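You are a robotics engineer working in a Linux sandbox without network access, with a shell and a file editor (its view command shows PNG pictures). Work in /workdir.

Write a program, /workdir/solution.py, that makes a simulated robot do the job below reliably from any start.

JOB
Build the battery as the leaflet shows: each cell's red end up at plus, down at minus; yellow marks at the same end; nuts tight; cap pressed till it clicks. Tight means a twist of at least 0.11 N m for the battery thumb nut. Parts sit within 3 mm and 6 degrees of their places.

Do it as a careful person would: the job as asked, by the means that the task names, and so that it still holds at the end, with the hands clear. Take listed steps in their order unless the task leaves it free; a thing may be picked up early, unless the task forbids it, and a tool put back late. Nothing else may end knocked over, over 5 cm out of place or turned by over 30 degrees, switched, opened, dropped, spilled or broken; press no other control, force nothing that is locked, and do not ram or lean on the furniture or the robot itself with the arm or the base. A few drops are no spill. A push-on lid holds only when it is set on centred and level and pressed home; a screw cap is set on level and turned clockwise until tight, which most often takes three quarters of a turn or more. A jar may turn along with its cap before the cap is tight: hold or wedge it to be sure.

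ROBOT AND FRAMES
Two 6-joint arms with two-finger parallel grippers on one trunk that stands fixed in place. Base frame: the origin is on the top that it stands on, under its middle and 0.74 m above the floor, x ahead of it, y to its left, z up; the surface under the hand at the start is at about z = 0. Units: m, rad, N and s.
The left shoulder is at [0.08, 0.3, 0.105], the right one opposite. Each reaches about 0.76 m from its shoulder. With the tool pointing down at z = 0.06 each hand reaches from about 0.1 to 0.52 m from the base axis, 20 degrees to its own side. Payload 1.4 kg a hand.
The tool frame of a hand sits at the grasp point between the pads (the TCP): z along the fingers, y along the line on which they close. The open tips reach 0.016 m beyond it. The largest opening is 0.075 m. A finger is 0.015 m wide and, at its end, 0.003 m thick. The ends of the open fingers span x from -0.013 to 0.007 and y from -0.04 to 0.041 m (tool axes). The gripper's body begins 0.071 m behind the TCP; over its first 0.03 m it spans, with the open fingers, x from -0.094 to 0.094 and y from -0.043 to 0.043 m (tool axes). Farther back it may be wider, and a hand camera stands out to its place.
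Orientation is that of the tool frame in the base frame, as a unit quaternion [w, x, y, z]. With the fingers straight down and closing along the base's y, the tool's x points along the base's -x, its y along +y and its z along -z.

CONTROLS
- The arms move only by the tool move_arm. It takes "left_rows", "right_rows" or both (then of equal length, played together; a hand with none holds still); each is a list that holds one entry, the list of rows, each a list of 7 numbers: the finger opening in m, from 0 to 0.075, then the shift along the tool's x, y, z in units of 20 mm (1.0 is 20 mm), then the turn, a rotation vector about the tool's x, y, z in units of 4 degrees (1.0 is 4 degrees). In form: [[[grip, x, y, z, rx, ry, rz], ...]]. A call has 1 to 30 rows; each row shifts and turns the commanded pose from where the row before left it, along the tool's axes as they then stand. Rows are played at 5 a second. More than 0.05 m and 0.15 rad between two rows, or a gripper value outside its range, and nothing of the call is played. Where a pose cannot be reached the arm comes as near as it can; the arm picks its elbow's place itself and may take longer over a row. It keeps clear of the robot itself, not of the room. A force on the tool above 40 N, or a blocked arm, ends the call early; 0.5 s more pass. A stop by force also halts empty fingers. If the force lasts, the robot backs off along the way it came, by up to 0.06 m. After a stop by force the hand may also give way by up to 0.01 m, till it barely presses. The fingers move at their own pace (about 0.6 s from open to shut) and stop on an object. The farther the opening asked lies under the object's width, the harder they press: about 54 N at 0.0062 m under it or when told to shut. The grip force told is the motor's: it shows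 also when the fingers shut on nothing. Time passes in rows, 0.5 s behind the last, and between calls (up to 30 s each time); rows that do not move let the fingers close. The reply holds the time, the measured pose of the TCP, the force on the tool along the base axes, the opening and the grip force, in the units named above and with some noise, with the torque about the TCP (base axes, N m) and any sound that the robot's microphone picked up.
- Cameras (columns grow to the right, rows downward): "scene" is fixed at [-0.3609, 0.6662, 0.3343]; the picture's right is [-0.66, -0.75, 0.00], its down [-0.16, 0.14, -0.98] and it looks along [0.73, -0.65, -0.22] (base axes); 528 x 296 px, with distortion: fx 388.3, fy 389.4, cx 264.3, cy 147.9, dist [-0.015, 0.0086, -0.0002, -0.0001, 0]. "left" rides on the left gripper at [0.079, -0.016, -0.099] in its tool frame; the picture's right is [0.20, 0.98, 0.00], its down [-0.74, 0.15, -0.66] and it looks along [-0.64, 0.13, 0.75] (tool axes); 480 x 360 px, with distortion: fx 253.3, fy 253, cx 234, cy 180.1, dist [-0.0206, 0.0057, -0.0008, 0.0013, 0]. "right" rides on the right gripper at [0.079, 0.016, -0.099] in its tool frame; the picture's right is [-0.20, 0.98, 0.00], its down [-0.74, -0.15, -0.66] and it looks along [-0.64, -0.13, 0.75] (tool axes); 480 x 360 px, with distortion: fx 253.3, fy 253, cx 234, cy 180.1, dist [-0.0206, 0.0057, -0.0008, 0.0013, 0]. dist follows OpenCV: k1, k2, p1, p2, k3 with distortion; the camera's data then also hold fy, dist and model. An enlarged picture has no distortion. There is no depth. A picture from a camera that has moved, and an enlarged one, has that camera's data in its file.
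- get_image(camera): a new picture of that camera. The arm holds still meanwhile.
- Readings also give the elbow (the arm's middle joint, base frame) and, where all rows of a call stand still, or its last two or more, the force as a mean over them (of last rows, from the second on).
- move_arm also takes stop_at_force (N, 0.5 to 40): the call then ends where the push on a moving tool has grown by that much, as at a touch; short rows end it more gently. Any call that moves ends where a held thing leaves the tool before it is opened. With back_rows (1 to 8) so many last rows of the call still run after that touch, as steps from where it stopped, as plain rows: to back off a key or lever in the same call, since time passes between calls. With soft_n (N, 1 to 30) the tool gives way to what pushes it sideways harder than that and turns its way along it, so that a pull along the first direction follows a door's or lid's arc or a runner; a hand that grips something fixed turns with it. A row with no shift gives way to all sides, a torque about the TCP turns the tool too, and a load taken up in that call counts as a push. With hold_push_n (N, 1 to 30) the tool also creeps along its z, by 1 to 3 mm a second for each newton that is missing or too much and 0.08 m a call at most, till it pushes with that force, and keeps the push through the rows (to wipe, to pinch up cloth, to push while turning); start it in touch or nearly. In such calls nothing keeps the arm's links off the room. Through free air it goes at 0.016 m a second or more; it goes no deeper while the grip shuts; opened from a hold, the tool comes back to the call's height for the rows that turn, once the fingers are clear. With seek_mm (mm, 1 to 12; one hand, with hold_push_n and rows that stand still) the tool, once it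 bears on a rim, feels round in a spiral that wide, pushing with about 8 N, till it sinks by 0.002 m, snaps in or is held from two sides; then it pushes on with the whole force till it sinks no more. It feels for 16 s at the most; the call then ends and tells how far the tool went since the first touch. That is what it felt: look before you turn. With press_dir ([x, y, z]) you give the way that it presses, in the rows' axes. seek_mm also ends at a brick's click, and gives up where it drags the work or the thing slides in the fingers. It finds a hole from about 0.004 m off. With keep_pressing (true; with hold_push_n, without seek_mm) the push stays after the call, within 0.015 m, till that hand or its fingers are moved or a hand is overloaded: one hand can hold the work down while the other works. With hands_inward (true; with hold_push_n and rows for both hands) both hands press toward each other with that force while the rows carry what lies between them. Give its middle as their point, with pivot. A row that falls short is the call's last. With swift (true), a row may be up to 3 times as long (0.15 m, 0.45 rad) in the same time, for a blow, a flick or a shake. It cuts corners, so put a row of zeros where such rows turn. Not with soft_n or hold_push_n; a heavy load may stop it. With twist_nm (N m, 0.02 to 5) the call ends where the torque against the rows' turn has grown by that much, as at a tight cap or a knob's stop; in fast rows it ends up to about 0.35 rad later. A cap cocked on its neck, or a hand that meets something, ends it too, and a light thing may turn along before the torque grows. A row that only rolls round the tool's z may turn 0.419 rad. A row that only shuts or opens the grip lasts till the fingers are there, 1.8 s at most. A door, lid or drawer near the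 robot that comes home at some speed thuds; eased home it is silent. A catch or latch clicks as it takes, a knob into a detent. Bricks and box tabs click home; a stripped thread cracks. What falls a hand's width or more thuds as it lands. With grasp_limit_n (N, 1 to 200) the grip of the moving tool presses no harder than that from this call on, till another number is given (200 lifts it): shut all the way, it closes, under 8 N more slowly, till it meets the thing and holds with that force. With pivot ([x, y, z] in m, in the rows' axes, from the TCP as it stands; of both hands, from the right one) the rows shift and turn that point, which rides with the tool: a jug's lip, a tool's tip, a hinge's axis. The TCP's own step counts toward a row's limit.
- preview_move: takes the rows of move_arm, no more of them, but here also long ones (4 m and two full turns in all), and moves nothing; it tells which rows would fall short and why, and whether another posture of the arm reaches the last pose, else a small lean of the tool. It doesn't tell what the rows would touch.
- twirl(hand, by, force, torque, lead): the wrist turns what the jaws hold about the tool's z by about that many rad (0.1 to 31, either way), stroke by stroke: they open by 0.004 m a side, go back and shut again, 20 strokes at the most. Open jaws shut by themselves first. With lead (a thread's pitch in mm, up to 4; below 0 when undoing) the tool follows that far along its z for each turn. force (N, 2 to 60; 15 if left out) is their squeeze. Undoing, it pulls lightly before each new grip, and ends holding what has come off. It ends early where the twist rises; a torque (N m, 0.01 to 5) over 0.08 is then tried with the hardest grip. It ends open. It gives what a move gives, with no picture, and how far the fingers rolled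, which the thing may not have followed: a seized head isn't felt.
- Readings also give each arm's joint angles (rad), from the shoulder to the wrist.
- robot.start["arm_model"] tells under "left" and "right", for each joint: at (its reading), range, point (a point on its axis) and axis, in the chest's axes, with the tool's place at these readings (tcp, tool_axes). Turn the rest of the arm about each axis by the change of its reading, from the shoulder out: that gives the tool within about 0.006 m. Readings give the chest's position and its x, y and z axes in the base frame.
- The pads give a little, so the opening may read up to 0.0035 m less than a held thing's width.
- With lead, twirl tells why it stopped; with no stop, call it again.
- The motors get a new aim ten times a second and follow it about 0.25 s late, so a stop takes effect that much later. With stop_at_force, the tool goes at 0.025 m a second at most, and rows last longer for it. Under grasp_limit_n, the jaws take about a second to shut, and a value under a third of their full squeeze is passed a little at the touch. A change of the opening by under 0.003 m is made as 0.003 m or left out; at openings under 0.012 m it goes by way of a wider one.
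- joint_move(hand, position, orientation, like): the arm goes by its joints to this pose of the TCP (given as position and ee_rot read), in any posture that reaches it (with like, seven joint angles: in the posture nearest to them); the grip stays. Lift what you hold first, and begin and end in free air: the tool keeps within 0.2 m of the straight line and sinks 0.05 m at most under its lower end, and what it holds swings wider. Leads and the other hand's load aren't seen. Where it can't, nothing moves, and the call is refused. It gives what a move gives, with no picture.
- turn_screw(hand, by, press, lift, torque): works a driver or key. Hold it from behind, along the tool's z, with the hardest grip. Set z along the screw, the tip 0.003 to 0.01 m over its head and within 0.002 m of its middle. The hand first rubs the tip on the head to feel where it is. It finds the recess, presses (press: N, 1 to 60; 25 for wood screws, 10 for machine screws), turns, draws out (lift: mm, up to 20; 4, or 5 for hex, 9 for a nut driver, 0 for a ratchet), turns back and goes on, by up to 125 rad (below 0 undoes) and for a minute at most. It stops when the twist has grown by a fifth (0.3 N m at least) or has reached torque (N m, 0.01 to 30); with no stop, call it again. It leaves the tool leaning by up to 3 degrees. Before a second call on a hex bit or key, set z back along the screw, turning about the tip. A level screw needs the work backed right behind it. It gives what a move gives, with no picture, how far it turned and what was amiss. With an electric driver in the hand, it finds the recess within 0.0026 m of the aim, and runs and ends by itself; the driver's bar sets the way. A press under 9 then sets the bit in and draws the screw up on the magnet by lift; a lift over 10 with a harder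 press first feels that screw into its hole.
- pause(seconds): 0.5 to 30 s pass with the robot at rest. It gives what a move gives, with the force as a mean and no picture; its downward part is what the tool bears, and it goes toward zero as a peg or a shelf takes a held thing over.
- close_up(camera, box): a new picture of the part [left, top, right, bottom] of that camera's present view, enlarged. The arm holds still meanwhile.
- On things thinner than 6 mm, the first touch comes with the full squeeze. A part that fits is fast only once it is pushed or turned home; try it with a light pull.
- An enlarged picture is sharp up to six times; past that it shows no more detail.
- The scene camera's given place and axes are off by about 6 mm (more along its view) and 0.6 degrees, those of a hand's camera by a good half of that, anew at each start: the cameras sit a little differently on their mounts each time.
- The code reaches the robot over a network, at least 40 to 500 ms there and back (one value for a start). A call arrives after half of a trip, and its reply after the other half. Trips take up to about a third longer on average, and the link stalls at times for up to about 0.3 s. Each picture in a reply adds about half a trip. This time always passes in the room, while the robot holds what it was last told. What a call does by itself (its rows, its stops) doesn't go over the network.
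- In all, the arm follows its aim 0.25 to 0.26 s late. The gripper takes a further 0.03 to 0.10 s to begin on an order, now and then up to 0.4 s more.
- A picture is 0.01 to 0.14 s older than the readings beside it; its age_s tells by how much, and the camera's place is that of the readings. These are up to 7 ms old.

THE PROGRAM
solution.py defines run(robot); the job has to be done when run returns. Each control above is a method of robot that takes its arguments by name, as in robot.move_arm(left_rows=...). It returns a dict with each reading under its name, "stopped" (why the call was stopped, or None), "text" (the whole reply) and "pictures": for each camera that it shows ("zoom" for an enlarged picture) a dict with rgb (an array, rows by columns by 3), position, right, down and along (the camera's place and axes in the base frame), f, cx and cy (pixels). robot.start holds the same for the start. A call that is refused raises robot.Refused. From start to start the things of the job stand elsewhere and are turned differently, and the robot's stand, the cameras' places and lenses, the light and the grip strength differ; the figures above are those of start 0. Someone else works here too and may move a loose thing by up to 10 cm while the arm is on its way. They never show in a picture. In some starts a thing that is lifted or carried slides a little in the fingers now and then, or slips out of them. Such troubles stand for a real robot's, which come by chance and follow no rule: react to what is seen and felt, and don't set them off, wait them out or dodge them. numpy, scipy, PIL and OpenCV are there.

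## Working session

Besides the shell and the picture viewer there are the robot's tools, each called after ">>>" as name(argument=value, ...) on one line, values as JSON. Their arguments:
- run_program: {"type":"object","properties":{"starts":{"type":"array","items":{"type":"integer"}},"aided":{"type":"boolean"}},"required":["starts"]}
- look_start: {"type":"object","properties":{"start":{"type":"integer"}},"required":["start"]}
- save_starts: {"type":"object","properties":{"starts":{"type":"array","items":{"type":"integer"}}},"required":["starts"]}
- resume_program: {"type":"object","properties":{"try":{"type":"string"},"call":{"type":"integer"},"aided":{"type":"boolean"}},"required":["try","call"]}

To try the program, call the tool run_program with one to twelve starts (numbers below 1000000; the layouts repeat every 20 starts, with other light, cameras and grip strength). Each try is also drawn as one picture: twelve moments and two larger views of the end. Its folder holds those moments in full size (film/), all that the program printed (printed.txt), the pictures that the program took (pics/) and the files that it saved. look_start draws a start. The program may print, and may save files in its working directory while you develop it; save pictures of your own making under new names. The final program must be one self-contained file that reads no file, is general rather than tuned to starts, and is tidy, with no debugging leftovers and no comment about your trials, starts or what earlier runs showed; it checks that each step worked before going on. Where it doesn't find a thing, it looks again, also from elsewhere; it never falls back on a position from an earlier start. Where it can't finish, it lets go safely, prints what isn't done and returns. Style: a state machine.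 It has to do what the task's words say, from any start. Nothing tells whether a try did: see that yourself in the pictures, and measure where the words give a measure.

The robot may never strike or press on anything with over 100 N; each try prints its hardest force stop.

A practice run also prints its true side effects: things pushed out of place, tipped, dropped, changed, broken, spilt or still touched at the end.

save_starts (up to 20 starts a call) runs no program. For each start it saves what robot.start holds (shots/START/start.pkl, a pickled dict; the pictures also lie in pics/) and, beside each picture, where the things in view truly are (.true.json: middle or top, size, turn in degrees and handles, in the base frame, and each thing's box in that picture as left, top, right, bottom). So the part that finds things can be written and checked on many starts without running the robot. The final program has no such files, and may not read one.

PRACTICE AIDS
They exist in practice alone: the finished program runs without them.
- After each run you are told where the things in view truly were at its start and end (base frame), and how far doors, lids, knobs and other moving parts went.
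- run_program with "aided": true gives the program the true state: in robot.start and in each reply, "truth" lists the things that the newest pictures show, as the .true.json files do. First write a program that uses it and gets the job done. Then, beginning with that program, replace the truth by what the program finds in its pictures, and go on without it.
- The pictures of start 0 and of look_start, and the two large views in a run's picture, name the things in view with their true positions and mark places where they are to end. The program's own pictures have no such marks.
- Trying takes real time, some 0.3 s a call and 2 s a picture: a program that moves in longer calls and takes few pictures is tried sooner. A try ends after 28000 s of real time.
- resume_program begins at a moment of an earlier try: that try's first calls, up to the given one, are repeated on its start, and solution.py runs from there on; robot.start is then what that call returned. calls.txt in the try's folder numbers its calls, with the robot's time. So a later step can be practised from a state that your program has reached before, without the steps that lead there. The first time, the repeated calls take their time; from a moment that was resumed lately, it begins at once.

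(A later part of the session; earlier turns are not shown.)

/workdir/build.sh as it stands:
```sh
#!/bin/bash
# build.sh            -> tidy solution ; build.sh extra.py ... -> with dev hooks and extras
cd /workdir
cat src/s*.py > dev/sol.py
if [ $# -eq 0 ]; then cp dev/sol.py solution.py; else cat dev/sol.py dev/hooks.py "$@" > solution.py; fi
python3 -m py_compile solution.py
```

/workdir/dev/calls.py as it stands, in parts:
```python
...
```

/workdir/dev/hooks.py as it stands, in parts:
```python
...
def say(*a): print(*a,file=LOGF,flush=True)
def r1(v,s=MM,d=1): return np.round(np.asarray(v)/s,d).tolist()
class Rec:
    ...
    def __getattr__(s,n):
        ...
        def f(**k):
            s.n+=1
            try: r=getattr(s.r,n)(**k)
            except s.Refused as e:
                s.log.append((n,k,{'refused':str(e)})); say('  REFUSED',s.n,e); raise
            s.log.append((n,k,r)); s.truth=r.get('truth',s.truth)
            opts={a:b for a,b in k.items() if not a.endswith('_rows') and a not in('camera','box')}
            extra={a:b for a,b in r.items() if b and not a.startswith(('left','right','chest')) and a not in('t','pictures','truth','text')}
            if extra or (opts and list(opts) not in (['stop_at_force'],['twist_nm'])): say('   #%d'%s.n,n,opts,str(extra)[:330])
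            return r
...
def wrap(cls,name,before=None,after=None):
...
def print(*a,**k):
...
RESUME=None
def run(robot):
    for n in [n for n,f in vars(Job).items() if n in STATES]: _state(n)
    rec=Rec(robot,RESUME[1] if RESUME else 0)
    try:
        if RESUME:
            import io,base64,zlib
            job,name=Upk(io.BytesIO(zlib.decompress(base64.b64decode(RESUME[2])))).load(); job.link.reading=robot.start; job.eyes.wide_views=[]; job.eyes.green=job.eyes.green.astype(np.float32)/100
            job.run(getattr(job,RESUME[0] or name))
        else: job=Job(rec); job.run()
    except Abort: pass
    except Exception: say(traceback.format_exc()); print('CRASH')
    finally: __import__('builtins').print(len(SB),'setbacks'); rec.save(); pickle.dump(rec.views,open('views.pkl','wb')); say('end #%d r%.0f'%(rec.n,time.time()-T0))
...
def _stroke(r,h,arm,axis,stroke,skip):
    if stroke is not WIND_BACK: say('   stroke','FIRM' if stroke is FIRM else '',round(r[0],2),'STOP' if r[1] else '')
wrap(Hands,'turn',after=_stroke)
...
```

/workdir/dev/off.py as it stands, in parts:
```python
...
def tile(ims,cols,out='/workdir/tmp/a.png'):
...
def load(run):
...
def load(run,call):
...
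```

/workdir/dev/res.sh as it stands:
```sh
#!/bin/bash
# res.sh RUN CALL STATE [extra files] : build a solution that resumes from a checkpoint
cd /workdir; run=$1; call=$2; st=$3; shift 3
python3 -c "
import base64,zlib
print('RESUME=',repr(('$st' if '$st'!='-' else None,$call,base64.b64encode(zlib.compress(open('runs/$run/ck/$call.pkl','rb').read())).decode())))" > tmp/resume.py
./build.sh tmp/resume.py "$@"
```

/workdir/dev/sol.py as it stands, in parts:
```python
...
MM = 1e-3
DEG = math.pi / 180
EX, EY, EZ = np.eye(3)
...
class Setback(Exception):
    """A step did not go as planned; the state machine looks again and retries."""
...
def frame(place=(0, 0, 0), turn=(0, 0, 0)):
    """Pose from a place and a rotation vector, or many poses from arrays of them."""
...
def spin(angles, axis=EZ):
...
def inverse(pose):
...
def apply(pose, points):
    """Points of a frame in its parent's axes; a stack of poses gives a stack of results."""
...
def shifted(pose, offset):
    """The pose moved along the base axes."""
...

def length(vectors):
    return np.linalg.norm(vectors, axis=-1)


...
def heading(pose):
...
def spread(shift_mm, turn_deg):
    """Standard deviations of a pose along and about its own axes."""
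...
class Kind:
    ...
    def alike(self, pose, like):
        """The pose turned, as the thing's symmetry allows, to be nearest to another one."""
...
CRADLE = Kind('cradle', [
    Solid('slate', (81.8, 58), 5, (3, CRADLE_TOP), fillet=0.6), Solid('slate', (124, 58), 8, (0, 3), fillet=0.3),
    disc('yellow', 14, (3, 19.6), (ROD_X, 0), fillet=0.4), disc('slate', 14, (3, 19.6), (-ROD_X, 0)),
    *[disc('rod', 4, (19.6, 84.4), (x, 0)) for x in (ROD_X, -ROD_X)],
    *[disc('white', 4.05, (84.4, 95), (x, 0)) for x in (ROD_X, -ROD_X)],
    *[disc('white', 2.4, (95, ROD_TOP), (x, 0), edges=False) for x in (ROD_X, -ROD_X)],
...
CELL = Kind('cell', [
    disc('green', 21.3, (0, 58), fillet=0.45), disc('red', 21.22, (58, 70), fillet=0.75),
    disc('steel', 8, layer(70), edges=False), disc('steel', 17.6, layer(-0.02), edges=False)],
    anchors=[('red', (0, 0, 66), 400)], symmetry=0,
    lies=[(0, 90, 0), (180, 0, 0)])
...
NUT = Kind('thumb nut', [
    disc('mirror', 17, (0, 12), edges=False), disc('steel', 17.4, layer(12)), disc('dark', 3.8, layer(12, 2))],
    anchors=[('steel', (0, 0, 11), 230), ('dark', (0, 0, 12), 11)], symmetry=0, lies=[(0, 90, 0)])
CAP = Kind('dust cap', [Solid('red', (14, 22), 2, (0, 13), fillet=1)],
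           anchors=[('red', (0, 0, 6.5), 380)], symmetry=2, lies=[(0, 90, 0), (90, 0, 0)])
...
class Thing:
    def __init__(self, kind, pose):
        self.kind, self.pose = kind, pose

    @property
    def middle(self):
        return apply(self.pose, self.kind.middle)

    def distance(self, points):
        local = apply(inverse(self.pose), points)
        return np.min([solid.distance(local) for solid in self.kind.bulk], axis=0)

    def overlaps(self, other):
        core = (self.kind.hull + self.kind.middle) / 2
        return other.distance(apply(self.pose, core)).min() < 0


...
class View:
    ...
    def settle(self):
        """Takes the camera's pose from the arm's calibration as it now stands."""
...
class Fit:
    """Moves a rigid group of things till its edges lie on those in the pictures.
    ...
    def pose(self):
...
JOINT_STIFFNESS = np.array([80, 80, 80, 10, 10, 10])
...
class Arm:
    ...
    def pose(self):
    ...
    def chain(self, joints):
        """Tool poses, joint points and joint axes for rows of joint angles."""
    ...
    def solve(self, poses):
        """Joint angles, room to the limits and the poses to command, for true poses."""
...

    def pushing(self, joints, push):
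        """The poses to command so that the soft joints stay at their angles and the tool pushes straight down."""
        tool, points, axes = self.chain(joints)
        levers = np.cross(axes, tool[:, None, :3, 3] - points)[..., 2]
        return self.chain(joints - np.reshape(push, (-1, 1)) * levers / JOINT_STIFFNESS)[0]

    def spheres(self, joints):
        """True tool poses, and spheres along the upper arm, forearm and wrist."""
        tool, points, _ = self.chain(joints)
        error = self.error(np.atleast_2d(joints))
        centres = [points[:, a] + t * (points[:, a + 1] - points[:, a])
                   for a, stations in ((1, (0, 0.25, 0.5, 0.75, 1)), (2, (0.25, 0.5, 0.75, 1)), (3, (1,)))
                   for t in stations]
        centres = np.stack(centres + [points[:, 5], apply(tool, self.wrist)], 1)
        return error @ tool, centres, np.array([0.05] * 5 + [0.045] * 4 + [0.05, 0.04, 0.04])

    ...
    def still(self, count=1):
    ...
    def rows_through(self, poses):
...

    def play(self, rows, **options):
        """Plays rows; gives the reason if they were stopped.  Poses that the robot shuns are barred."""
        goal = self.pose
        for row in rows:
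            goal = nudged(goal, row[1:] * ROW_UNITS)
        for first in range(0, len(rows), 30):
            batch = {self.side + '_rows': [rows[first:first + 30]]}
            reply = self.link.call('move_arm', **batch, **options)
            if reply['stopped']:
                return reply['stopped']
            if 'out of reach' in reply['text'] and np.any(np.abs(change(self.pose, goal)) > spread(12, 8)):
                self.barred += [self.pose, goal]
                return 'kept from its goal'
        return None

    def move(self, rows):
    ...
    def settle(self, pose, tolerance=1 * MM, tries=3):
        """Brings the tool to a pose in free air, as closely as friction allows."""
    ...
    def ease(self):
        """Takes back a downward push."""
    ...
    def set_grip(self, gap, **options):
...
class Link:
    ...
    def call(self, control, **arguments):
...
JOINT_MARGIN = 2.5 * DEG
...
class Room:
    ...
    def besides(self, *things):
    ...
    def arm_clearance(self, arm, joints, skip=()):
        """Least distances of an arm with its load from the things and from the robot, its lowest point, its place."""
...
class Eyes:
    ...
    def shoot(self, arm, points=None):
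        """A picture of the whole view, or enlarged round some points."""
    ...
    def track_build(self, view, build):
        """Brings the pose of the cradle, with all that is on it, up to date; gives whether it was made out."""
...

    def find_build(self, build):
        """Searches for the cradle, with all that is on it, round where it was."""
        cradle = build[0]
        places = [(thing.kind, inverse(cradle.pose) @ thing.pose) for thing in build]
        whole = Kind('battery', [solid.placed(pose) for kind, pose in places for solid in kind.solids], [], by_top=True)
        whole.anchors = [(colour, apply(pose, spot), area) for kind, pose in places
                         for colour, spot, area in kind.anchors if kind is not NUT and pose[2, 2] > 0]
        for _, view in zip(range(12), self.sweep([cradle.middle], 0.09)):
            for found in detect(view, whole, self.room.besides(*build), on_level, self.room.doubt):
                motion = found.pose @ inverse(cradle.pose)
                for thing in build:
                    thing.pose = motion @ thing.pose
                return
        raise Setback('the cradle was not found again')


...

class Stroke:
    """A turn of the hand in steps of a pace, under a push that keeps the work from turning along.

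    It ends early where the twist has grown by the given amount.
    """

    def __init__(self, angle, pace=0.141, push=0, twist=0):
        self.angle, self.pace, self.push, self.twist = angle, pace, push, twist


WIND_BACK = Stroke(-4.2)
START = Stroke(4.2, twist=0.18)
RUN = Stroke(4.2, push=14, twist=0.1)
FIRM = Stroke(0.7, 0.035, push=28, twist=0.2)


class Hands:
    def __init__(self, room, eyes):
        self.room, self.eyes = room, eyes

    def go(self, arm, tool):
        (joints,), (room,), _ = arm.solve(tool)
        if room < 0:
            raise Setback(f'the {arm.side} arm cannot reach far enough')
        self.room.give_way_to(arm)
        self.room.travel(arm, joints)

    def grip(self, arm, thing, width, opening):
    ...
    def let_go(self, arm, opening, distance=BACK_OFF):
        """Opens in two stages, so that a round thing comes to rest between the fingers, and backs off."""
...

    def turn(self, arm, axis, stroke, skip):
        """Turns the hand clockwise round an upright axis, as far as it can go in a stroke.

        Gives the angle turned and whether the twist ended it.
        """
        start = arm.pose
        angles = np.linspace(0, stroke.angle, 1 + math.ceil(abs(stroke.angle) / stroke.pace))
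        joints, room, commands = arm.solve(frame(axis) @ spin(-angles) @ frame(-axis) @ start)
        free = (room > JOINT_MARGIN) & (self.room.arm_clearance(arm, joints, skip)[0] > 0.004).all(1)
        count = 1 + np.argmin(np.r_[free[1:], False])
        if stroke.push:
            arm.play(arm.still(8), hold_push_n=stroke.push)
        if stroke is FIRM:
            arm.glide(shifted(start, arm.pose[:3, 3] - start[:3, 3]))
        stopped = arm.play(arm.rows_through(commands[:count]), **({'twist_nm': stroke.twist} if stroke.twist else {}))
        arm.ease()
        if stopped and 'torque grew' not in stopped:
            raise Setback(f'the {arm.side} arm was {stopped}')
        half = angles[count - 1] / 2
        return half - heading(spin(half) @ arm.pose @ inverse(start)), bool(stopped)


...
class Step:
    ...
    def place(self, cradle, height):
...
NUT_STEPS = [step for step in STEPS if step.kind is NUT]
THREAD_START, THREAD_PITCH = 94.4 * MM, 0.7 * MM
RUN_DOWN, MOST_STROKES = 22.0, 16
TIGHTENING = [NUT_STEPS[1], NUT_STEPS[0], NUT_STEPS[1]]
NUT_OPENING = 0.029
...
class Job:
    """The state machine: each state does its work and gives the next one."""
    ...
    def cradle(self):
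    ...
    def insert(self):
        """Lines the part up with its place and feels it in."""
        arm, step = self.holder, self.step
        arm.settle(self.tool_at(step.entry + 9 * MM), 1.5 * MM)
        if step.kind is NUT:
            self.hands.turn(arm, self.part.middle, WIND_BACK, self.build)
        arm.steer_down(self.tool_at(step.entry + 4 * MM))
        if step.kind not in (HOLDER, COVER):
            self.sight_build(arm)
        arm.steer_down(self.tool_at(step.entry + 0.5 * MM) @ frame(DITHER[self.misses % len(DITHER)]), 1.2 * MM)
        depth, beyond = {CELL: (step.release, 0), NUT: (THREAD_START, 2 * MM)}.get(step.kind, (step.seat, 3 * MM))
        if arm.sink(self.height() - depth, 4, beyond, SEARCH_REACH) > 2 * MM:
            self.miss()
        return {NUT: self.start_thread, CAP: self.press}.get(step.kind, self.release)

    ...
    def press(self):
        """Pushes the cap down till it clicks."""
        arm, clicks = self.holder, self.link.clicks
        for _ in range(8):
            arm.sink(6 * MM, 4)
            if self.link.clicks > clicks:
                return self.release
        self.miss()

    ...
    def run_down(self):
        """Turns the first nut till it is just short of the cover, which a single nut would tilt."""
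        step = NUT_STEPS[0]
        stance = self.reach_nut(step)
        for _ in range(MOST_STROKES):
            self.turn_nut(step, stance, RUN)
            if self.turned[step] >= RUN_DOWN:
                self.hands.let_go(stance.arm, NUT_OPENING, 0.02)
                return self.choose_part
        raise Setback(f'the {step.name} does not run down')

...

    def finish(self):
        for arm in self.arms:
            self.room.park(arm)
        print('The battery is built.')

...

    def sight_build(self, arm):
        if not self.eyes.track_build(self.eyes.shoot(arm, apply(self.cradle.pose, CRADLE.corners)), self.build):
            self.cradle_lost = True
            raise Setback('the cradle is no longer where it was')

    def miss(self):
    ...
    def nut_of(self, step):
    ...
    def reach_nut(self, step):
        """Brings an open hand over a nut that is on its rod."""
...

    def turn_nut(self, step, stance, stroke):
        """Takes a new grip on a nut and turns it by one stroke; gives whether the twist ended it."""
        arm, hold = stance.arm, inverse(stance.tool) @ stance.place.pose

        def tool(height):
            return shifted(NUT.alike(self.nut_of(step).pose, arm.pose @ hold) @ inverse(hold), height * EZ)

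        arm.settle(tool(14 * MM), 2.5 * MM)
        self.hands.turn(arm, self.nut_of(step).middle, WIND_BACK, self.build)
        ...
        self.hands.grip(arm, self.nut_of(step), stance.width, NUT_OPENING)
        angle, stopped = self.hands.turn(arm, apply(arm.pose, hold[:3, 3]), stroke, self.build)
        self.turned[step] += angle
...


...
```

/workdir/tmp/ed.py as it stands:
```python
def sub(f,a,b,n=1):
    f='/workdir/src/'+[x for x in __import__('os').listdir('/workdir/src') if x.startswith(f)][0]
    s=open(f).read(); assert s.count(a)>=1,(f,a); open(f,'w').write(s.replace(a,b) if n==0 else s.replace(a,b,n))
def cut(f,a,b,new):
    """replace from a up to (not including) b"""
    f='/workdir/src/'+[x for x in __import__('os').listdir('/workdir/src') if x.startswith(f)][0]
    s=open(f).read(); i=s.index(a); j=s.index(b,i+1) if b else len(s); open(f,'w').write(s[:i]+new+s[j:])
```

```bash
cd /workdir; cat > tmp/t1.py <<'E'
import sys,pickle,collections
for run in sys.argv[1:]:
    log=pickle.load(open(f'/workdir/runs/{run}/log.pkl','rb')); D=collections.OrderedDict()
    for i,(n,k,r) in enumerate(log):
        for t in r.get('truth') or []:
            if t['centre'][2]>.03 and 'leaf' not in t['name']: 
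                key=(t['name'][-8:],t['centre'][1]>.11 if 'nut' in t['name'] else 0)
                v=(t['centre'][2],tuple(t['foot_top_z']),t.get('tilt') if 'cell' not in key[0] else 0,tuple(t['size']))
                L=D.setdefault(key,[])
                if not L or L[-1][1]!=v: L.append((i,v))
    print(run)
    for k,L in D.items(): print(' ',k,L[0][1][3],' '.join('%d:%.0f/%.0f-%.0f t%d'%(i,v[0]*1e3,v[1][0]*1e3,v[1][1]*1e3,v[2]) for i,v in L[:9]))
E
python3 tmp/t1.py 034_start0 033_start0 030_start0
```

```text
034_start0
  ('l cradle', 0) (0.124, 0.058, 0.096) 0:48/0-96 t0 18:48/0-97 t0 19:48/0-96 t0 36:48/0-97 t0 37:48/0-96 t0 84:48/0-97 t0 85:48/0-96 t0
  ('und cell', 0) (0.021, 0.021, 0.07) 0:39/4-74 t0
  ('p holder', 0) (0.124, 0.058, 0.014) 0:74/67-81 t0 95:74/67-82 t0 97:74/67-82 t1 110:74/66-82 t1 117:74/66-83 t1
  ('al block', 0) (0.016, 0.042, 0.022) 0:88/77-99 t0 24:88/76-99 t0 25:88/77-99 t0 37:88/76-99 t0 39:88/77-99 t0 47:88/76-99 t0 48:88/77-99 t0 60:88/76-99 t0 61:88/77-99 t0
  ('ry cover', 0) (0.124, 0.058, 0.01) 0:86/81-91 t0 96:86/81-91 t1 98:86/80-92 t1 100:86/81-92 t1 110:86/80-92 t1
  ('humb nut', False) (0.017, 0.017, 0.012) 0:98/92-104 t0
  ('humb nut', True) (0.017, 0.017, 0.012) 0:98/92-104 t0 21:98/91-104 t0 23:97/91-103 t0 36:98/92-104 t0 37:97/91-103 t0 90:96/90-103 t0 91:96/90-102 t0
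033_start0
  ('l cradle', 0) (0.124, 0.058, 0.096) 0:48/0-96 t0 39:48/0-97 t0 40:48/0-96 t0 118:49/0-98 t1
  ('p holder', 0) (0.124, 0.058, 0.014) 0:74/66-83 t1 13:74/66-82 t1 76:74/67-82 t0 77:74/66-82 t1 79:74/66-81 t1 85:74/67-81 t0 90:74/67-81 t1 99:74/67-81 t0 103:74/67-81 t1
  ('al block', 0) (0.016, 0.042, 0.022) 0:88/77-99 t1 52:88/76-99 t1 76:88/76-99 t0 77:88/76-99 t1 84:87/76-99 t1 85:88/76-99 t0 88:87/76-99 t0 90:87/76-99 t1 99:88/76-99 t0
  ('ry cover', 0) (0.124, 0.058, 0.01) 0:86/80-92 t1 45:86/80-91 t1 76:86/81-91 t0 77:86/80-91 t1 85:86/81-91 t0 90:86/81-91 t1 91:86/80-91 t1 99:86/81-91 t0 101:86/80-91 t0
  ('humb nut', True) (0.017, 0.017, 0.012) 0:96/90-102 t0 118:97/91-104 t1
  ('humb nut', False) (0.017, 0.017, 0.012) 5:98/92-104 t0 19:97/91-103 t0 88:96/90-103 t0 90:97/90-103 t0 99:97/91-103 t0 100:96/90-102 t0 118:96/90-102 t1
  ('und cell', 0) (0.021, 0.021, 0.07) 15:39/4-74 t0
030_start0
  ('l cradle', 0) (0.124, 0.058, 0.096) 0:48/0-96 t0 21:48/0-97 t0 22:48/0-96 t0 38:48/0-97 t0 39:48/0-96 t0 49:49/0-97 t1 50:50/0-100 t2 51:48/0-96 t0 54:48/0-97 t0
  ('und cell', 0) (0.021, 0.021, 0.07) 0:39/4-74 t0 49:40/4-75 t0 49:39/4-75 t0 50:40/5-76 t0 50:42/6-77 t0 50:41/5-76 t0 51:39/4-74 t0 55:40/5-75 t0 55:39/4-75 t0
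  ('p holder', 0) (0.124, 0.058, 0.014) 0:74/66-83 t1 11:74/66-82 t1 37:74/67-82 t0 39:74/66-82 t1 49:74/67-82 t0 50:76/67-85 t2 51:74/66-82 t1 53:74/67-81 t0 54:74/67-82 t1
  ('al block', 0) (0.016, 0.042, 0.022) 0:88/77-99 t1 23:88/76-99 t1 37:88/76-99 t0 38:88/77-99 t0 39:88/76-99 t1 49:88/77-99 t0 50:89/77-100 t2 51:88/76-99 t1 53:88/77-99 t0
  ('ry cover', 0) (0.124, 0.058, 0.01) 0:86/80-92 t1 22:86/80-91 t1 37:86/81-91 t0 39:86/80-91 t1 49:86/81-91 t0 50:88/81-94 t2 51:86/80-91 t1 53:86/81-91 t0 54:86/81-91 t1
  ('humb nut', False) (0.017, 0.017, 0.012) 0:98/92-104 t0 11:97/91-103 t0 50:97/91-103 t2 51:97/91-103 t0 55:97/91-103 t1 56:97/91-103 t0 82:97/90-103 t1 83:97/91-103 t0 96:97/91-103 t1
  ('humb nut', True) (0.017, 0.017, 0.012) 0:96/90-102 t0 49:97/91-103 t0 50:100/94-106 t2 51:96/90-102 t0 54:96/90-103 t0 55:97/91-103 t1 56:96/90-102 t0 82:99/93-105 t1 83:96/90-102 t0
  ('dust cap', 0) (0.014, 0.022, 0.013) 145:35/28-41 t1 146:35/28-42 t1 148:117/110-124 t1 152:116/109-123 t1 153:101/95-108 t1 154:97/90-104 t1 159:110/103-117 t1 160:113/106-119 t1 161:117/110-123 t1
```

```bash
cd /workdir; cat > dev/x3.py <<'E'
def _exp(job):
    rec=REC[0]; step=NUT_STEPS[WHICH]; stance=job.reach_nut(step); arm=stance.arm; hold=inverse(stance.tool)@stance.place.pose
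    def tool(h): return shifted(NUT.alike(job.nut_of(step).pose, arm.pose @ hold) @ inverse(hold), h*EZ)
    def truth():
        job.eyes.shoot(arm,apply(job.cradle.pose,CRADLE.corners))
        c=[t for t in rec.truth if t['name']=='cell cradle']; n=[t for t in rec.truth if t['name']=='battery thumb nut']
        return [(*t['centre'][:2],t['yaw'],t['tilt']) for t in c],[(t['yaw']-c[0]['yaw'])%360 if c else t['yaw'] for t in sorted(n,key=lambda t:t['centre'][1])]
    for number in range(STROKES):
        arm.settle(tool(14*MM),2.5*MM); job.hands.turn(arm,job.nut_of(step).middle,WIND_BACK,job.build); job.sight_build(arm)
        arm.settle(tool(7*MM),2*MM,2); arm.settle(tool(0),.8*MM)
        job.hands.grip(arm,job.nut_of(step),stance.width,NUT_OPENING)
        axis=apply(arm.pose,hold[:3,3]); start=arm.pose; angles=np.arange(0,2.41,.01)
        joints=arm.solve(frame(axis)@spin(-angles)@frame(-axis)@start)[0]
        arm.play(arm.rows_through(arm.pushing(joints[[0]*5],np.linspace(0,PUSH,5))))
        c=arm.pushing(joints,PUSH); out=[]; y0=truth(); z0=arm.pose[2,3]
        for k in range(0,240,10):
            st=arm.play(arm.rows_through(c[k:k+11])); a=job.link.reading['left_torque'][2]; arm.play(arm.still(6)); r=job.link.reading
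            out.append('%d/%d'%(a*100,r['left_torque'][2]*100))
            if st or 'crack' in r['text']: say(st,r['text'][-200:]); raise Abort
            if k%30==20:
                y=truth(); say('    ',k,*out[-3:],r1(arm.pose[2,3]-z0),'lag',r1(angles[k+10]+heading(arm.pose@inverse(start)),DEG),y[0][0][2:],y[1])
                if y[0] and y0[0] and abs(y[0][0][2]-y0[0][0][2])>6:
                    arm.play(arm.rows_through(arm.pushing(joints[[k+10]*5],np.linspace(PUSH,0,5)))); arm.set_grip(NUT_OPENING)
                    for _ in range(5): say('wait',truth()[1]); job.link.call('pause',seconds=30)
                    raise Abort
                if arm.pose[2,3]-z0<-.003: break
        arm.play(arm.rows_through(arm.pushing(joints[[k+10]*5],np.linspace(PUSH,0,5))))
        arm.set_grip(NUT_OPENING); say('stroke')
    raise Abort
Job.tighten=_exp; WHICH=0; STROKES=3; PUSH=22
E
dev/res.sh 030_start0 1262 tighten dev/x3.py
```

```text
(no output)
```

>>> resume_program(try="030_start0", call=1262, aided=true)

```text
start 0: the program ran to its end; ended at 2196 s after 140 calls; force stops 0; side effects: none; picture: runs/035_start0/film.png
truly, at the start (base frame, m): round cell middle [0.218, 0.432, 0.039], turned 145.0 degrees; round cell middle [0.281, 0.441, 0.039], turned -111.0 degrees; round cell middle [0.256, 0.359, 0.039], turned -85.0 degrees; round cell middle [0.316, 0.364, 0.039], turned -85.0 degrees; round cell middle [0.275, 0.324, 0.039], turned 21.0 degrees; round cell middle [0.369, 0.241, 0.035], turned -107.0 degrees; link bar middle [0.122, -0.119, 0.005], turned -138.0 degrees; link bar middle [0.183, -0.02, 0.005], turned -99.0 degrees; top holder middle [0.272, -0.08, 0.011], turned -90.0 degrees; terminal block middle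 [0.322, -0.178, 0.015], turned -90.0 degrees; battery cover middle [0.362, -0.08, 0.009], turned -90.0 degrees; battery thumb nut middle [0.38, -0.178, 0.01], turned -90.0 degrees; battery thumb nut middle [0.38, -0.226, 0.01], turned -90.0 degrees; dust cap middle [0.216, -0.063, 0.011], turned 70.0 degrees; cell tray middle [0.278, 0.361, 0.01], turned -85.0 degrees; battery kit tray middle [0.304, -0.13, 0.005], turned -90.0 degrees
truly, at the end (base frame, m): cell cradle middle [0.334, 0.107, 0.048], turned -108.0 degrees; round cell middle [0.314, 0.087, 0.039], turned -162.0 degrees; round cell middle [0.33, 0.135, 0.039], turned -133.0 degrees; round cell middle [0.354, 0.127, 0.039], turned 28.0 degrees; top holder middle [0.334, 0.107, 0.074], turned -108.0 degrees; terminal block middle [0.327, 0.087, 0.087], turned -108.0 degrees; battery cover middle [0.334, 0.107, 0.086], turned -108.0 degrees; battery thumb nut middle [0.318, 0.058, 0.096], turned -4.0 degrees; battery thumb nut middle [0.35, 0.156, 0.096], turned 75.0 degrees; dust cap middle [0.216, -0.067, 0.011], turned 71.0 degrees; battery kit tray middle [0.305, -0.133, 0.005], turned -89.0 degrees; battery leaflet middle [0.563, 0.082, 0.133], turned -84.0 degrees; cell tray middle [0.278, 0.361, 0.01], turned -85.0 degrees
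0 setbacks
```

```bash
cd /workdir; sed 's/, /,/g' runs/035_start0/dev.txt | grep -v "refit\|pause" | cut -c1-200
```

```text
tighten #1262 t1822 r0 
     20 12/13 20/10 9/10 0.1 lag 0.9 (-93.0,0) [216.0,180.0]
     50 31/19 16/8 24/14 -0.7 lag 1.2 (-94.0,0) [204.0,182.0]
     80 14/10 21/10 13/10 -1.5 lag 0.4 (-94.0,0) [192.0,182.0]
     110 2/3 3/4 21/17 -2.6 lag 1.2 (-94.0,0) [190.0,182.0]
     140 19/23 17/18 28/23 -3.1 lag 1.8 (-94.0,0) [175.0,183.0]
stroke
     20 16/16 23/23 11/11 0.8 lag 1.2 (-95.0,0) [158.0,183.0]
     50 19/13 20/14 23/16 0.7 lag 1.5 (-95.0,0) [141.0,183.0]
     80 23/15 32/17 24/17 0.0 lag 1.6 (-96.0,0) [125.0,184.0]
     110 22/19 30/16 21/23 -0.4 lag 2.0 (-96.0,0) [108.0,183.0]
     140 47/43 53/50 46/42 -1.1 lag 3.2 (-97.0,0) [103.0,183.0]
     170 32/31 34/21 10/12 -3.3 lag 0.8 (-98.0,0) [104.0,184.0]
stroke
     20 12/11 -2/2 4/7 -1.3 lag 0.7 (-98.0,0) [104.0,183.0]
     50 38/37 40/32 46/35 -2.0 lag 3.1 (-107.0,0) [104.0,184.0]
wait [104.0,183.0]
wait [104.0,183.0]
wait [104.0,183.0]
wait [104.0,183.0]
wait [104.0,183.0]
end #1402 r236
```

```bash
cd /workdir; python3 - <<'E'
import sys; sys.path.insert(0,'tmp')
from ed import *
cut('s4',"    def pushing(self","    def spheres(self",'''    def pushing(self, joints, push):
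        """The poses to command so that the soft joints stay at their angles and the tool pushes straight down."""
        tool, points, axes = self.chain(joints)
        levers = np.cross(axes, tool[:, None, :3, 3] - points)[..., 2]
        return self.chain(joints - np.reshape(push, (-1, 1)) * levers / JOINT_STIFFNESS)[0]

''')
sub('s4',"""    def play(self, rows, **options):""","""    def rows_pushing(self, path, push):
        \"\"\"Rows that take up a push, keep it along a path of joint angles, and take it back.\"\"\"
        ramp = np.arange(0, push, 8)
        stations = np.r_[0 * ramp, np.arange(len(path)), 0 * ramp - 1].astype(int)
        return self.rows_through(self.pushing(path[stations], np.r_[ramp, [push] * len(path), ramp[::-1]]))

    def play(self, rows, **options):""")
cut('s7',"RUN = Stroke","\n\nclass Hands",'''RUN = Stroke(4.2, push=20, twist=0.15)
CREEP = Stroke(0.24, 0.0101, push=22, twist=0.3)
''')
cut('s7',"        joints, room, commands = arm.solve(frame(axis)","        if stopped and",'''        joints, room, _ = arm.solve(turned_about(axis, angles) @ start)
        free = (room > JOINT_MARGIN) & (self.room.arm_clearance(arm, joints, skip)[0] > 0.004).all(1)
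        count = 1 + np.argmin(np.r_[free[1:], False])
        rows = arm.rows_pushing(joints[:count], stroke.push)
        stopped = arm.play(rows, **({'twist_nm': stroke.twist} if stroke.twist else {}))
''')
sub('s1','''def length(vectors):''','''def turned_about(point, angles):
    """Clockwise turns, as seen from above, about the upright through a point."""
    return frame(point) @ spin(-angles) @ frame(-point)


def length(vectors):''')
sub('s5','''    def find_build(self, build):''','''    def choose_motion(self, view, build, motions):
        """Moves the build by whichever of some motions suits the picture best."""
        others = self.room.besides(*build)

        def support(motion):
            moved = [Thing(thing.kind, motion @ thing.pose) for thing in build]
            return Fit(moved, [view], others, frame(moved[0].middle), spread((4, 4, 1), (0.4, 0.4, 4)),
                       (4, 2, 1)).support

        motion = max(motions, key=support)
        for thing in build:
            thing.pose = motion @ thing.pose

    def find_build(self, build):''')
sub('s8',"RUN_DOWN, MOST_STROKES = 22.0, 16","RUN_DOWN, MOST_GRIPS = 22.0, 24\nCAP_SNAP = 93 * MM")
sub('s8',"""        depth, beyond = {CELL: (step.release, 0), NUT: (THREAD_START, 2 * MM)}.get(step.kind, (step.seat, 3 * MM))
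""","""        depths = {CELL: (step.release, 0), NUT: (THREAD_START, 2 * MM), CAP: (CAP_SNAP, 2 * MM)}
        depth, beyond = depths.get(step.kind, (step.seat, 3 * MM))
""")
cut('s8','''        """Pushes the cap down till''',"        self.miss()",'''        """Pushes the cap down, harder each time, till it clicks."""
        arm, clicks = self.holder, self.link.clicks
        for push in (14, 24, 34):
            arm.move(arm.rows_pushing(np.tile(arm.joints, (6, 1)), push))
            if self.link.clicks > clicks:
                return self.release
''')
cut('s8',"        for _ in range(MOST_STROKES):","    def finish(",'''        for _ in range(MOST_GRIPS):
            self.turn_nut(step, stance, [RUN])
            if self.turned[step] >= RUN_DOWN:
                self.hands.let_go(stance.arm, NUT_OPENING, 0.02)
                return self.choose_part
        raise Setback(f'the {step.name} does not run down')

    def tighten(self):
        """Runs a nut down till the cover drags on it, and turns it on slowly till it is fast.

        Each of the two is believed only when it shows in two grips running.
        """
        step = TIGHTENING[self.tightened]
        stance, stops = self.reach_nut(step), 3 if step in TIGHTENING[:self.tightened] else 0
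        for _ in range(MOST_GRIPS):
            strokes, fallback = ([RUN], 0) if stops < 2 else ([CREEP] * 4, 2)
            stops = stops + 1 if self.turn_nut(step, stance, strokes) else fallback
            if stops == 4:
                self.hands.let_go(stance.arm, NUT_OPENING, 0.02)
                self.tightened += 1
                return self.choose_part
        raise Setback(f'the {step.name} does not come tight')

''')
cut('s8',"    def sight_build(self, arm):","            self.cradle_lost = True",'''    def sight_build(self, arm, motions=()):
        """Brings the build's pose up to date; it may have made one of the motions."""
        view = self.eyes.shoot(arm, apply(self.cradle.pose, CRADLE.corners))
        if len(motions):
            self.eyes.choose_motion(view, self.build, motions)
        if not self.eyes.track_build(view, self.build):
''')
sub('s8','''    def turn_nut(self, step, stance, stroke):
        """Takes a new grip on a nut and turns it by one stroke; gives whether the twist ended it."""''','''    def turn_nut(self, step, stance, strokes):
        """Takes a new grip on a nut and turns it by some strokes.

        Gives whether it resisted: with a stroke's twist, or so that the battery turned along.
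        """''')
cut('s8',"        angle, stopped = self.hands.turn(arm, apply(arm.pose, hold","\n\ndef run(robot)",'''        for stroke in strokes:
            axis, before = apply(arm.pose, hold[:3, 3]), self.cradle.pose
            angle, resisted = self.hands.turn(arm, axis, stroke, self.build)
            self.turned[step] += angle
            if resisted or stroke is CREEP:
                self.sight_build(arm, turned_about(axis, np.linspace(0, CREEP.angle, 3)))
            if resisted or heading(inverse(self.cradle.pose) @ before) > CREEP.angle / 3:
                arm.set_grip(NUT_OPENING)
                return True
        arm.set_grip(NUT_OPENING)
        return False
''')
E
python3 - <<'E'
s=open('/workdir/dev/hooks.py').read()
s=s.replace("""say('   stroke','FIRM' if stroke is FIRM else '',round(r[0],2),'STOP' if r[1] else '')""","""say('   ','creep' if stroke is CREEP else 'run',round(r[0],2),'STOP' if r[1] else '')""")
s=s.replace("""if extra or (opts and list(opts) not in (['stop_at_force'],['twist_nm'])):""","""if 'torque grew' in str(extra): extra={}
            if extra or (opts and list(opts) not in (['stop_at_force'],['twist_nm'])):""").replace("SPV=1","SPV=0")
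open('/workdir/dev/hooks.py','w').write(s)
E
cat > dev/x2.py <<'E'
STOP[0]=2
def _fix(job): job.__dict__.setdefault('tightened',0)
wrap(Job,'run',before=lambda job,*a: _fix(job))
def _tell(r,job,arm,motions=()):
    rec=REC[0]
    if len(motions) and rec.truth:
        c=[t for t in rec.truth if t['name']=='cell cradle']; n=[t for t in rec.truth if t['name']=='battery thumb nut']
        if c: say('   EXP',int(c[0]['yaw']),c[0]['tilt'] or '',[int(t['yaw']-c[0]['yaw'])%360 for t in sorted(n,key=lambda t:np.dot(t['centre'][:2],-job.cradle.pose[:2,0]))])
wrap(Job,'sight_build',after=_tell)
wrap(Job,'turn_nut',after=lambda r,*a: say('   =>',r))
E
dev/res.sh 024_start0 1084 - dev/x2.py
```

```text
(no output)
```

>>> resume_program(try="024_start0", call=1084, aided=true)

```text
start 0: the program ran to its end; ended at 1675 s after 76 calls; force stops 0; side effects: pack cover is still touched; pack nut is still touched; picture: runs/036_start0/film.png
truly, at the start (base frame, m): round cell middle [0.218, 0.432, 0.039], turned 145.0 degrees; round cell middle [0.281, 0.441, 0.039], turned -111.0 degrees; round cell middle [0.256, 0.359, 0.039], turned -85.0 degrees; round cell middle [0.316, 0.364, 0.039], turned -85.0 degrees; round cell middle [0.275, 0.324, 0.039], turned 21.0 degrees; round cell middle [0.369, 0.241, 0.035], turned -107.0 degrees; link bar middle [0.122, -0.119, 0.005], turned -138.0 degrees; link bar middle [0.183, -0.02, 0.005], turned -99.0 degrees; top holder middle [0.272, -0.08, 0.011], turned -90.0 degrees; terminal block middle [0.322, -0.178, 0.015], turned -90.0 degrees; battery cover middle [0.362, -0.08, 0.009], turned -90.0 degrees; battery thumb nut middle [0.38, -0.178, 0.01], turned -90.0 degrees; battery thumb nut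 middle [0.38, -0.226, 0.01], turned -90.0 degrees; dust cap middle [0.216, -0.063, 0.011], turned 70.0 degrees; cell tray middle [0.278, 0.361, 0.01], turned -85.0 degrees; battery kit tray middle [0.304, -0.13, 0.005], turned -90.0 degrees
truly, at the end (base frame, m): cell cradle middle [0.303, 0.199, 0.048], turned 48.0 degrees; round cell middle [0.31, 0.226, 0.039], turned 97.0 degrees; round cell middle [0.277, 0.189, 0.039], turned -176.0 degrees; round cell middle [0.294, 0.208, 0.039], turned -3.0 degrees; top holder middle [0.303, 0.199, 0.074], turned 48.0 degrees; terminal block middle [0.317, 0.215, 0.088], turned 48.0 degrees; battery cover middle [0.303, 0.199, 0.086], turned 48.0 degrees; battery thumb nut middle [0.338, 0.238, 0.098], turned 159.0 degrees; battery thumb nut middle [0.268, 0.161, 0.096], turned 101.0 degrees; dust cap middle [0.216, -0.067, 0.011], turned 71.0 degrees; cell tray middle [0.289, 0.38, 0.01], turned -86.0 degrees; battery kit tray middle [0.305, -0.133, 0.005], turned -89.0 degrees; battery leaflet middle [0.563, 0.082, 0.133], turned -84.0 degrees
ABORT Setback: the cradle is no longer where it was.
2 setbacks
```

```bash
cd /workdir; python3 dev/sh.py 036_start0 | cut -c1-1500; python3 dev/calls.py 036_start0 1085 1150 | grep -v " l [1-4] \|close_up \[\]" | cut -c1-130
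```

```text
 |tighten #1084 #1090 cradle 0.98 n123 [-0.8,1.5,0.8] [-0.3,0.3,-2] run 4.2 => False #1101 cradle 0.99 n122 [0.2,0.9,1.3] [-0.2,0.2,0] wide run 4.2 => False #1111 cradle 0.99 n124 [-0.7,-0.5,0.8] [-0.1,0.4,-0.1] wide run 4.05 => False #1121 cradle 0.99 n123 [0.8,0.6,0.8] [0,0.4,0.4] wide run 4.17 => False #1132 cradle 1.00 n119 [-1.4,-1.3,1.1] [-0.2,0.6,-1.6] wide run 4.2 => False #1141 cradle 0.00 n106 [1.8,-0.9,0] [0,0,9.1] wide !! Setback: the cradle is no longer where it was.
recover #1141
choose_part #1147 t1651 r88 dust cap |tighten #1147 #1153 cradle 0.88 n458 [-0.1,3,0.4] [0.3,0.3,-0.3] run 3.55 STOP #1160 cradle 0.00 n340 [-3.6,-4.7,-0.6] [-0.1,0,-0.5] wide !! Setback: the cradle is no longer where it was. |end #1160 r106
1086 l 27 296.2 161.8 134.6 g28.9 F -0.4 -1.0 -1.2 T -0.02 j 1.058 
1089 l 6 298.3 161.8 124.2 g28.9 F 2.6 -1.2 1.9 T -0.09 j 1.874 
1090 close_up [(0.314, 0.117, 0.048, -70.0)]
1096 l 30 293.0 160.2 110.8 g15.9 F 2.0 -0.1 18.4 T 0.1 j -1.567 twis=0.15 
1097 l 6 295.6 161.8 113.5 g15.9 F -1.6 1.2 -2.4 T 0.06 j -2.007 twis=0.15 
1100 l 30 299.7 163.4 127.8 g28.9 F -0.9 0.5 -1.4 T -0.08 j 1.871 
1101 close_up [(0.314, 0.117, 0.048, -70.0)]
1105 l 30 293.1 159.8 111.9 g17.0 F 0.9 -0.2 18.6 T 0.08 j -1.574 twis=0.15 
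1106 l 6 295.6 162.0 114.5 g16.6 F -1.4 -1.0 -0.8 T 0.01 j -2.012 twis=0.15 
1110 l 30 296.8 163.8 129.3 g28.9 F 2.9 -0.5 1.9 T -0.03 j 1.873 
1111 close_up [(0.314, 0.117, 0.048, -70.0)]
1115 l 30 293.2 160.4 111.6 g17.0 F 0.5 -0.8 19.3 T 0.08 j -1.571 twis=0.15 
1116 l 5 295.1 161.0 114.3 g17.0 F 2.0 -1.1 0.6 T 0.0 j -1.859 twis=0.15 
1120 l 29 297.9 163.1 128.6 g29.2 F 2.0 -1.5 1.3 T -0.04 j 1.878 
1121 close_up [(0.314, 0.117, 0.048, -69.0)]
1126 l 30 292.6 160.1 110.3 g16.3 F 0.8 -1.8 19.4 T 0.27 j -1.546 twis=0.15 
1127 l 6 295.4 161.1 113.0 g16.3 F 0.7 -0.8 0.0 T 0.19 j -1.979 twis=0.15 
1131 l 30 299.2 163.2 129.4 g29.2 F 3.2 -1.3 0.4 T -0.08 j 1.897 
1132 close_up [(0.313, 0.116, 0.048, -71.0)]
1136 l 30 279.9 155.9 106.7 g16.3 F -2.3 -1.7 17.8 T 0.32 j -1.531 twis=0.15 
1137 l 6 276.4 161.1 109.1 g16.3 F -1.5 -3.7 1.7 T 0.12 j -1.986 twis=0.15 
1140 l 30 299.0 164.5 128.6 g29.2 F 3.3 -0.6 1.7 T -0.06 j 1.902 
1141 close_up [(0.23, 0.191, 0.048, 149.0)]
1142 l 13 212.3 299.4 218.0 g29.2 F 0.1 0.0 -0.9 T 0.0 j -0.002 
1143 r 19 337.7 -56.9 221.6 g30.0 F 1.9 0.6 1.8 T -0.03 j -1.759 
1144 close_up [(0.23, 0.191, 0.048, 149.0)]
1145 r 19 214.6 -296.2 219.4 g30.0 F 0.0 0.9 2.2 T 0.02 j 0.0 
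1146 l 15 255.7 260.2 182.5 g29.2 F 0.3 -0.2 1.0 T 0.04 j -1.347 
1147 close_up [(0.23, 0.191, 0.048, 149.0)]
1149 l 18 273.4 157.9 130.5 g29.2 F -4.7 3.2 -3.3 T -0.04 j 0.965 
```

```bash
cd /workdir; python3 - <<'E'
import sys; sys.path.insert(0,'tmp')
from ed import *
cut('s4',"    def rows_pushing(self","    def play(self",'''    def shift_push(self, joints, start, end):
        """Changes the downward push of a tool that bears on something at these joint angles."""
        pushes = np.linspace(start, end, 1 + math.ceil(abs(end - start) / 8))
        self.move(self.rows_through(self.pushing(np.tile(joints, (len(pushes), 1)), pushes)))

''')
sub('s4','''    @property
    def slack(self):''','''    @property
    def twist(self):
        """The torque against a clockwise turn, with the joints' friction in it."""
        return self.link.reading[self.side + '_torque'][2]

    @property
    def slack(self):''')
cut('s7',"class Stroke:","\n\nclass Hands",'''class Stroke:
    """A turn of the hand, under a push that keeps the work from turning along.

    It goes by legs of so many rows, each row by the pace, and ends where it meets the twist.
    """

    def __init__(self, angle, pace=0.141, leg=30, push=0, twist=5):
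        self.angle, self.pace, self.leg, self.push, self.twist = angle, pace, leg, push, twist


WIND_BACK = Stroke(-4.2)
START = Stroke(4.2, twist=0.18)
RUN = Stroke(4.2, leg=5, push=20, twist=0.15)
CREEP = Stroke(1.0, 0.01, leg=25, push=22, twist=0.3)
IDLE_TWIST = 0.1
''')
cut('s7',"    def turn(self",None,'''    def turn(self, arm, axis, stroke, build):
        """Turns the hand clockwise round an upright axis, as far as it can go in a stroke.

        Gives the angle turned, and whether it met the twist or the build turned along.
        """
        start = arm.pose
        angles = np.linspace(0, stroke.angle, 1 + math.ceil(abs(stroke.angle) / stroke.pace))
        joints, room, _ = arm.solve(turned_about(axis, angles) @ start)
        free = (room > JOINT_MARGIN) & (self.room.arm_clearance(arm, joints, build)[0] > 0.004).all(1)
        count = np.argmin(np.r_[free[1:], False])
        commands = arm.pushing(joints, stroke.push)
        arm.shift_push(joints[0], 0, stroke.push)
        done, stopped, resisted = 0, None, False
        while done < count and not resisted:
            first, done = done, min(done + stroke.leg, count)
            stopped = arm.play(arm.rows_through(commands[first:done + 1]), twist_nm=stroke.twist)
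            resisted = bool(stopped) or arm.twist > stroke.twist + IDLE_TWIST
            if stroke is CREEP or stroke is RUN and resisted:
                resisted |= self.eyes.has_turned_along(arm, build, axis, angles[done - first])
        if not stopped:
            arm.shift_push(joints[done], stroke.push, 0)
        arm.ease()
        if stopped and 'torque grew' not in stopped:
            raise Setback(f'the {arm.side} arm was {stopped}')
        half = angles[done] / 2
        return half - heading(spin(half) @ arm.pose @ inverse(start)), resisted


''')
cut('s5',"    def choose_motion(self","    def find_build(self",'''    def has_turned_along(self, arm, build, axis, angle):
        """Looks whether the build has gone along with a turn of the hand, and brings its pose up to date."""
        cradle, before, others = build[0], build[0].pose, self.room.besides(*build)
        view = self.shoot(arm, apply(before, CRADLE.corners))

        def support(motion):
            moved = [Thing(thing.kind, motion @ thing.pose) for thing in build]
            return Fit(moved, [view], others, frame(moved[0].middle), spread((4, 4, 1), (0.4, 0.4, 4)),
                       (4, 2, 1)).support

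        motion = max(turned_about(axis, np.arange(0, angle + 3 * DEG, 7 * DEG)), key=support)
        for thing in build:
            thing.pose = motion @ thing.pose
        return not self.track_build(view, build) or heading(inverse(cradle.pose) @ before) > 4.5 * DEG

''')
sub('s8','''            arm.move(arm.rows_pushing(np.tile(arm.joints, (6, 1)), push))
''','''            joints = arm.joints
            arm.shift_push(joints, 0, push)
            arm.shift_push(joints, push, 0)
''')
sub('s8',"[RUN])","RUN)")
sub('s8','''strokes, fallback = ([RUN], 0) if stops < 2 else ([CREEP] * 4, 2)
            stops = stops + 1 if self.turn_nut(step, stance, strokes)''','''stroke, fallback = (RUN, 0) if stops < 2 else (CREEP, 2)
            stops = stops + 1 if self.turn_nut(step, stance, stroke)''')
cut('s8',"    def sight_build(self","            self.cradle_lost = True",'''    def sight_build(self, arm):
        if not self.eyes.track_build(self.eyes.shoot(arm, apply(self.cradle.pose, CRADLE.corners)), self.build):
''')
cut('s8',"    def turn_nut(self","        arm, hold = stance.arm",'''    def turn_nut(self, step, stance, stroke):
        """Takes a new grip on a nut and turns it by one stroke; gives whether it resisted."""
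''')
cut('s8',"        for stroke in strokes:","\n\ndef run(robot)",'''        angle, resisted = self.hands.turn(arm, apply(arm.pose, hold[:3, 3]), stroke, self.build)
        self.turned[step] += angle
        arm.set_grip(NUT_OPENING)
        return resisted
''')
E
cat > dev/x2.py <<'E'
STOP[0]=2
def _fix(job): job.__dict__.setdefault('tightened',0)
wrap(Job,'run',before=lambda job,*a: _fix(job))
def _tell(r,eyes,arm,build,*a):
    rec=REC[0]
    if rec.truth:
        c=[t for t in rec.truth if t['name']=='cell cradle']; n=[t for t in rec.truth if t['name']=='battery thumb nut']
        if c: say('   T',arm.twist,int(c[0]['yaw']),c[0]['tilt'] or '',[int(t['yaw']-c[0]['yaw'])%360 for t in sorted(n,key=lambda t:np.dot(t['centre'][:2],-build[0].pose[:2,0]))],'ALONG' if r else '')
wrap(Eyes,'has_turned_along',after=_tell)
E
dev/res.sh 024_start0 1084 - dev/x2.py
```

```text
(no output)
```

>>> resume_program(try="024_start0", call=1084, aided=true)

```text
start 0: the program ran to its end; ended at 2102 s after 386 calls; force stops 0; side effects: pack cap is still touched; picture: runs/037_start0/film.png
truly, at the start (base frame, m): round cell middle [0.218, 0.432, 0.039], turned 145.0 degrees; round cell middle [0.281, 0.441, 0.039], turned -111.0 degrees; round cell middle [0.256, 0.359, 0.039], turned -85.0 degrees; round cell middle [0.316, 0.364, 0.039], turned -85.0 degrees; round cell middle [0.275, 0.324, 0.039], turned 21.0 degrees; round cell middle [0.369, 0.241, 0.035], turned -107.0 degrees; link bar middle [0.122, -0.119, 0.005], turned -138.0 degrees; link bar middle [0.183, -0.02, 0.005], turned -99.0 degrees; top holder middle [0.272, -0.08, 0.011], turned -90.0 degrees; terminal block middle [0.322, -0.178, 0.015], turned -90.0 degrees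; battery cover middle [0.362, -0.08, 0.009], turned -90.0 degrees; battery thumb nut middle [0.38, -0.178, 0.01], turned -90.0 degrees; battery thumb nut middle [0.38, -0.226, 0.01], turned -90.0 degrees; dust cap middle [0.216, -0.063, 0.011], turned 70.0 degrees; cell tray middle [0.278, 0.361, 0.01], turned -85.0 degrees; battery kit tray middle [0.304, -0.13, 0.005], turned -90.0 degrees
truly, at the end (base frame, m): cell cradle middle [0.184, 0.249, 0.053], turned -90.0 degrees; round cell middle [0.198, 0.224, 0.047], turned -41.0 degrees; round cell middle [0.174, 0.274, 0.041], turned -114.0 degrees; round cell middle [0.198, 0.274, 0.047], turned 48.0 degrees; round cell middle [0.198, 0.249, 0.047], turned -137.0 degrees; top holder middle [0.178, 0.249, 0.078], turned -90.0 degrees; terminal block middle [0.174, 0.227, 0.091], turned -90.0 degrees; battery cover middle [0.175, 0.249, 0.089], turned -90.0 degrees; battery thumb nut middle [0.173, 0.197, 0.099], turned 38.0 degrees; battery thumb nut middle [0.172, 0.301, 0.099], turned 36.0 degrees; dust cap middle [0.216, 0.297, 0.207], turned 88.0 degrees; battery leaflet middle [0.563, 0.082, 0.133], turned -84.0 degrees; cell tray middle [0.281, 0.366, 0.01], turned -84.0 degrees; battery kit tray middle [0.305, -0.133, 0.005], turned -89.0 degrees
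ABORT Setback: the cradle was not found again.
4 setbacks
```

```bash
cd /workdir; python3 dev/sh.py 037_start0 0 9999 0.7 | cut -c1-2500
```

```text
 |tighten #1084 run 4.06 run 4.2 run 4.2 run 4.18 T 01 -69 [112,177] run 0.38 STOP T 07 -68 1 [114,169] run 0.12 STOP T 0.26 -68 [113,157] T 0.3 -69 [113,145] T 0.3 -70 [113,136] T 0.11 -70 [112,134] creep 0.99 T 0.13 -70 [112,130] T 0.22 -71 [113,130] T 0.41 -71 [112,122] creep 0.72 STOP T 0.0 -73 [113,120] creep 0.04 STOP
choose_part #1232 t1768 r203 dust cap |tighten #1232 run 4.19 run 4.19 T 0.06 -74 [346,123] run 0.56 STOP run 4.18 T 09 -73 [136,123] run 0.26 STOP T -0.21 -69 [131,124] run 0.15 STOP T 0.13 -69 [130,124] creep 0.19 STOP T 0.11 -69 [130,124] T 02 -69 [125,124] creep 0.37 STOP
choose_part #1354 t1955 r404 dust cap |tighten #1354 T 0.0 -69 [125,124] creep 0.0 STOP
choose_part #1371 t1976 r421 dust cap |take #1371 plan dust cap l1(21,-6) l1(31,9) |carry #1382 plan dust cap l1(31,9) |gauge #1387 sink left -0.8 F 4.0 gauge -0.6 F 4.0 |insert #1396 sink left -0.1 F 3.0 |press #1409 #1410 move_arm {} {'heard': 'snap'} !! Setback: the dust cap did not go in.
recover #1415 |carry #1417 plan dust cap l1(31,9) #1421 cradle 0.00 n431 [5.2,9.3,-0.4] [0.5,-1.2,2.4] wide !! Setback: the cradle is no longer where it was.
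recover #1421 !! Setback: the cradle was not found again.
recover #1448 #1450 move_arm {} {'heard': 'pop'} !! Setback: the cradle was not found again. |end #1470 r586
```

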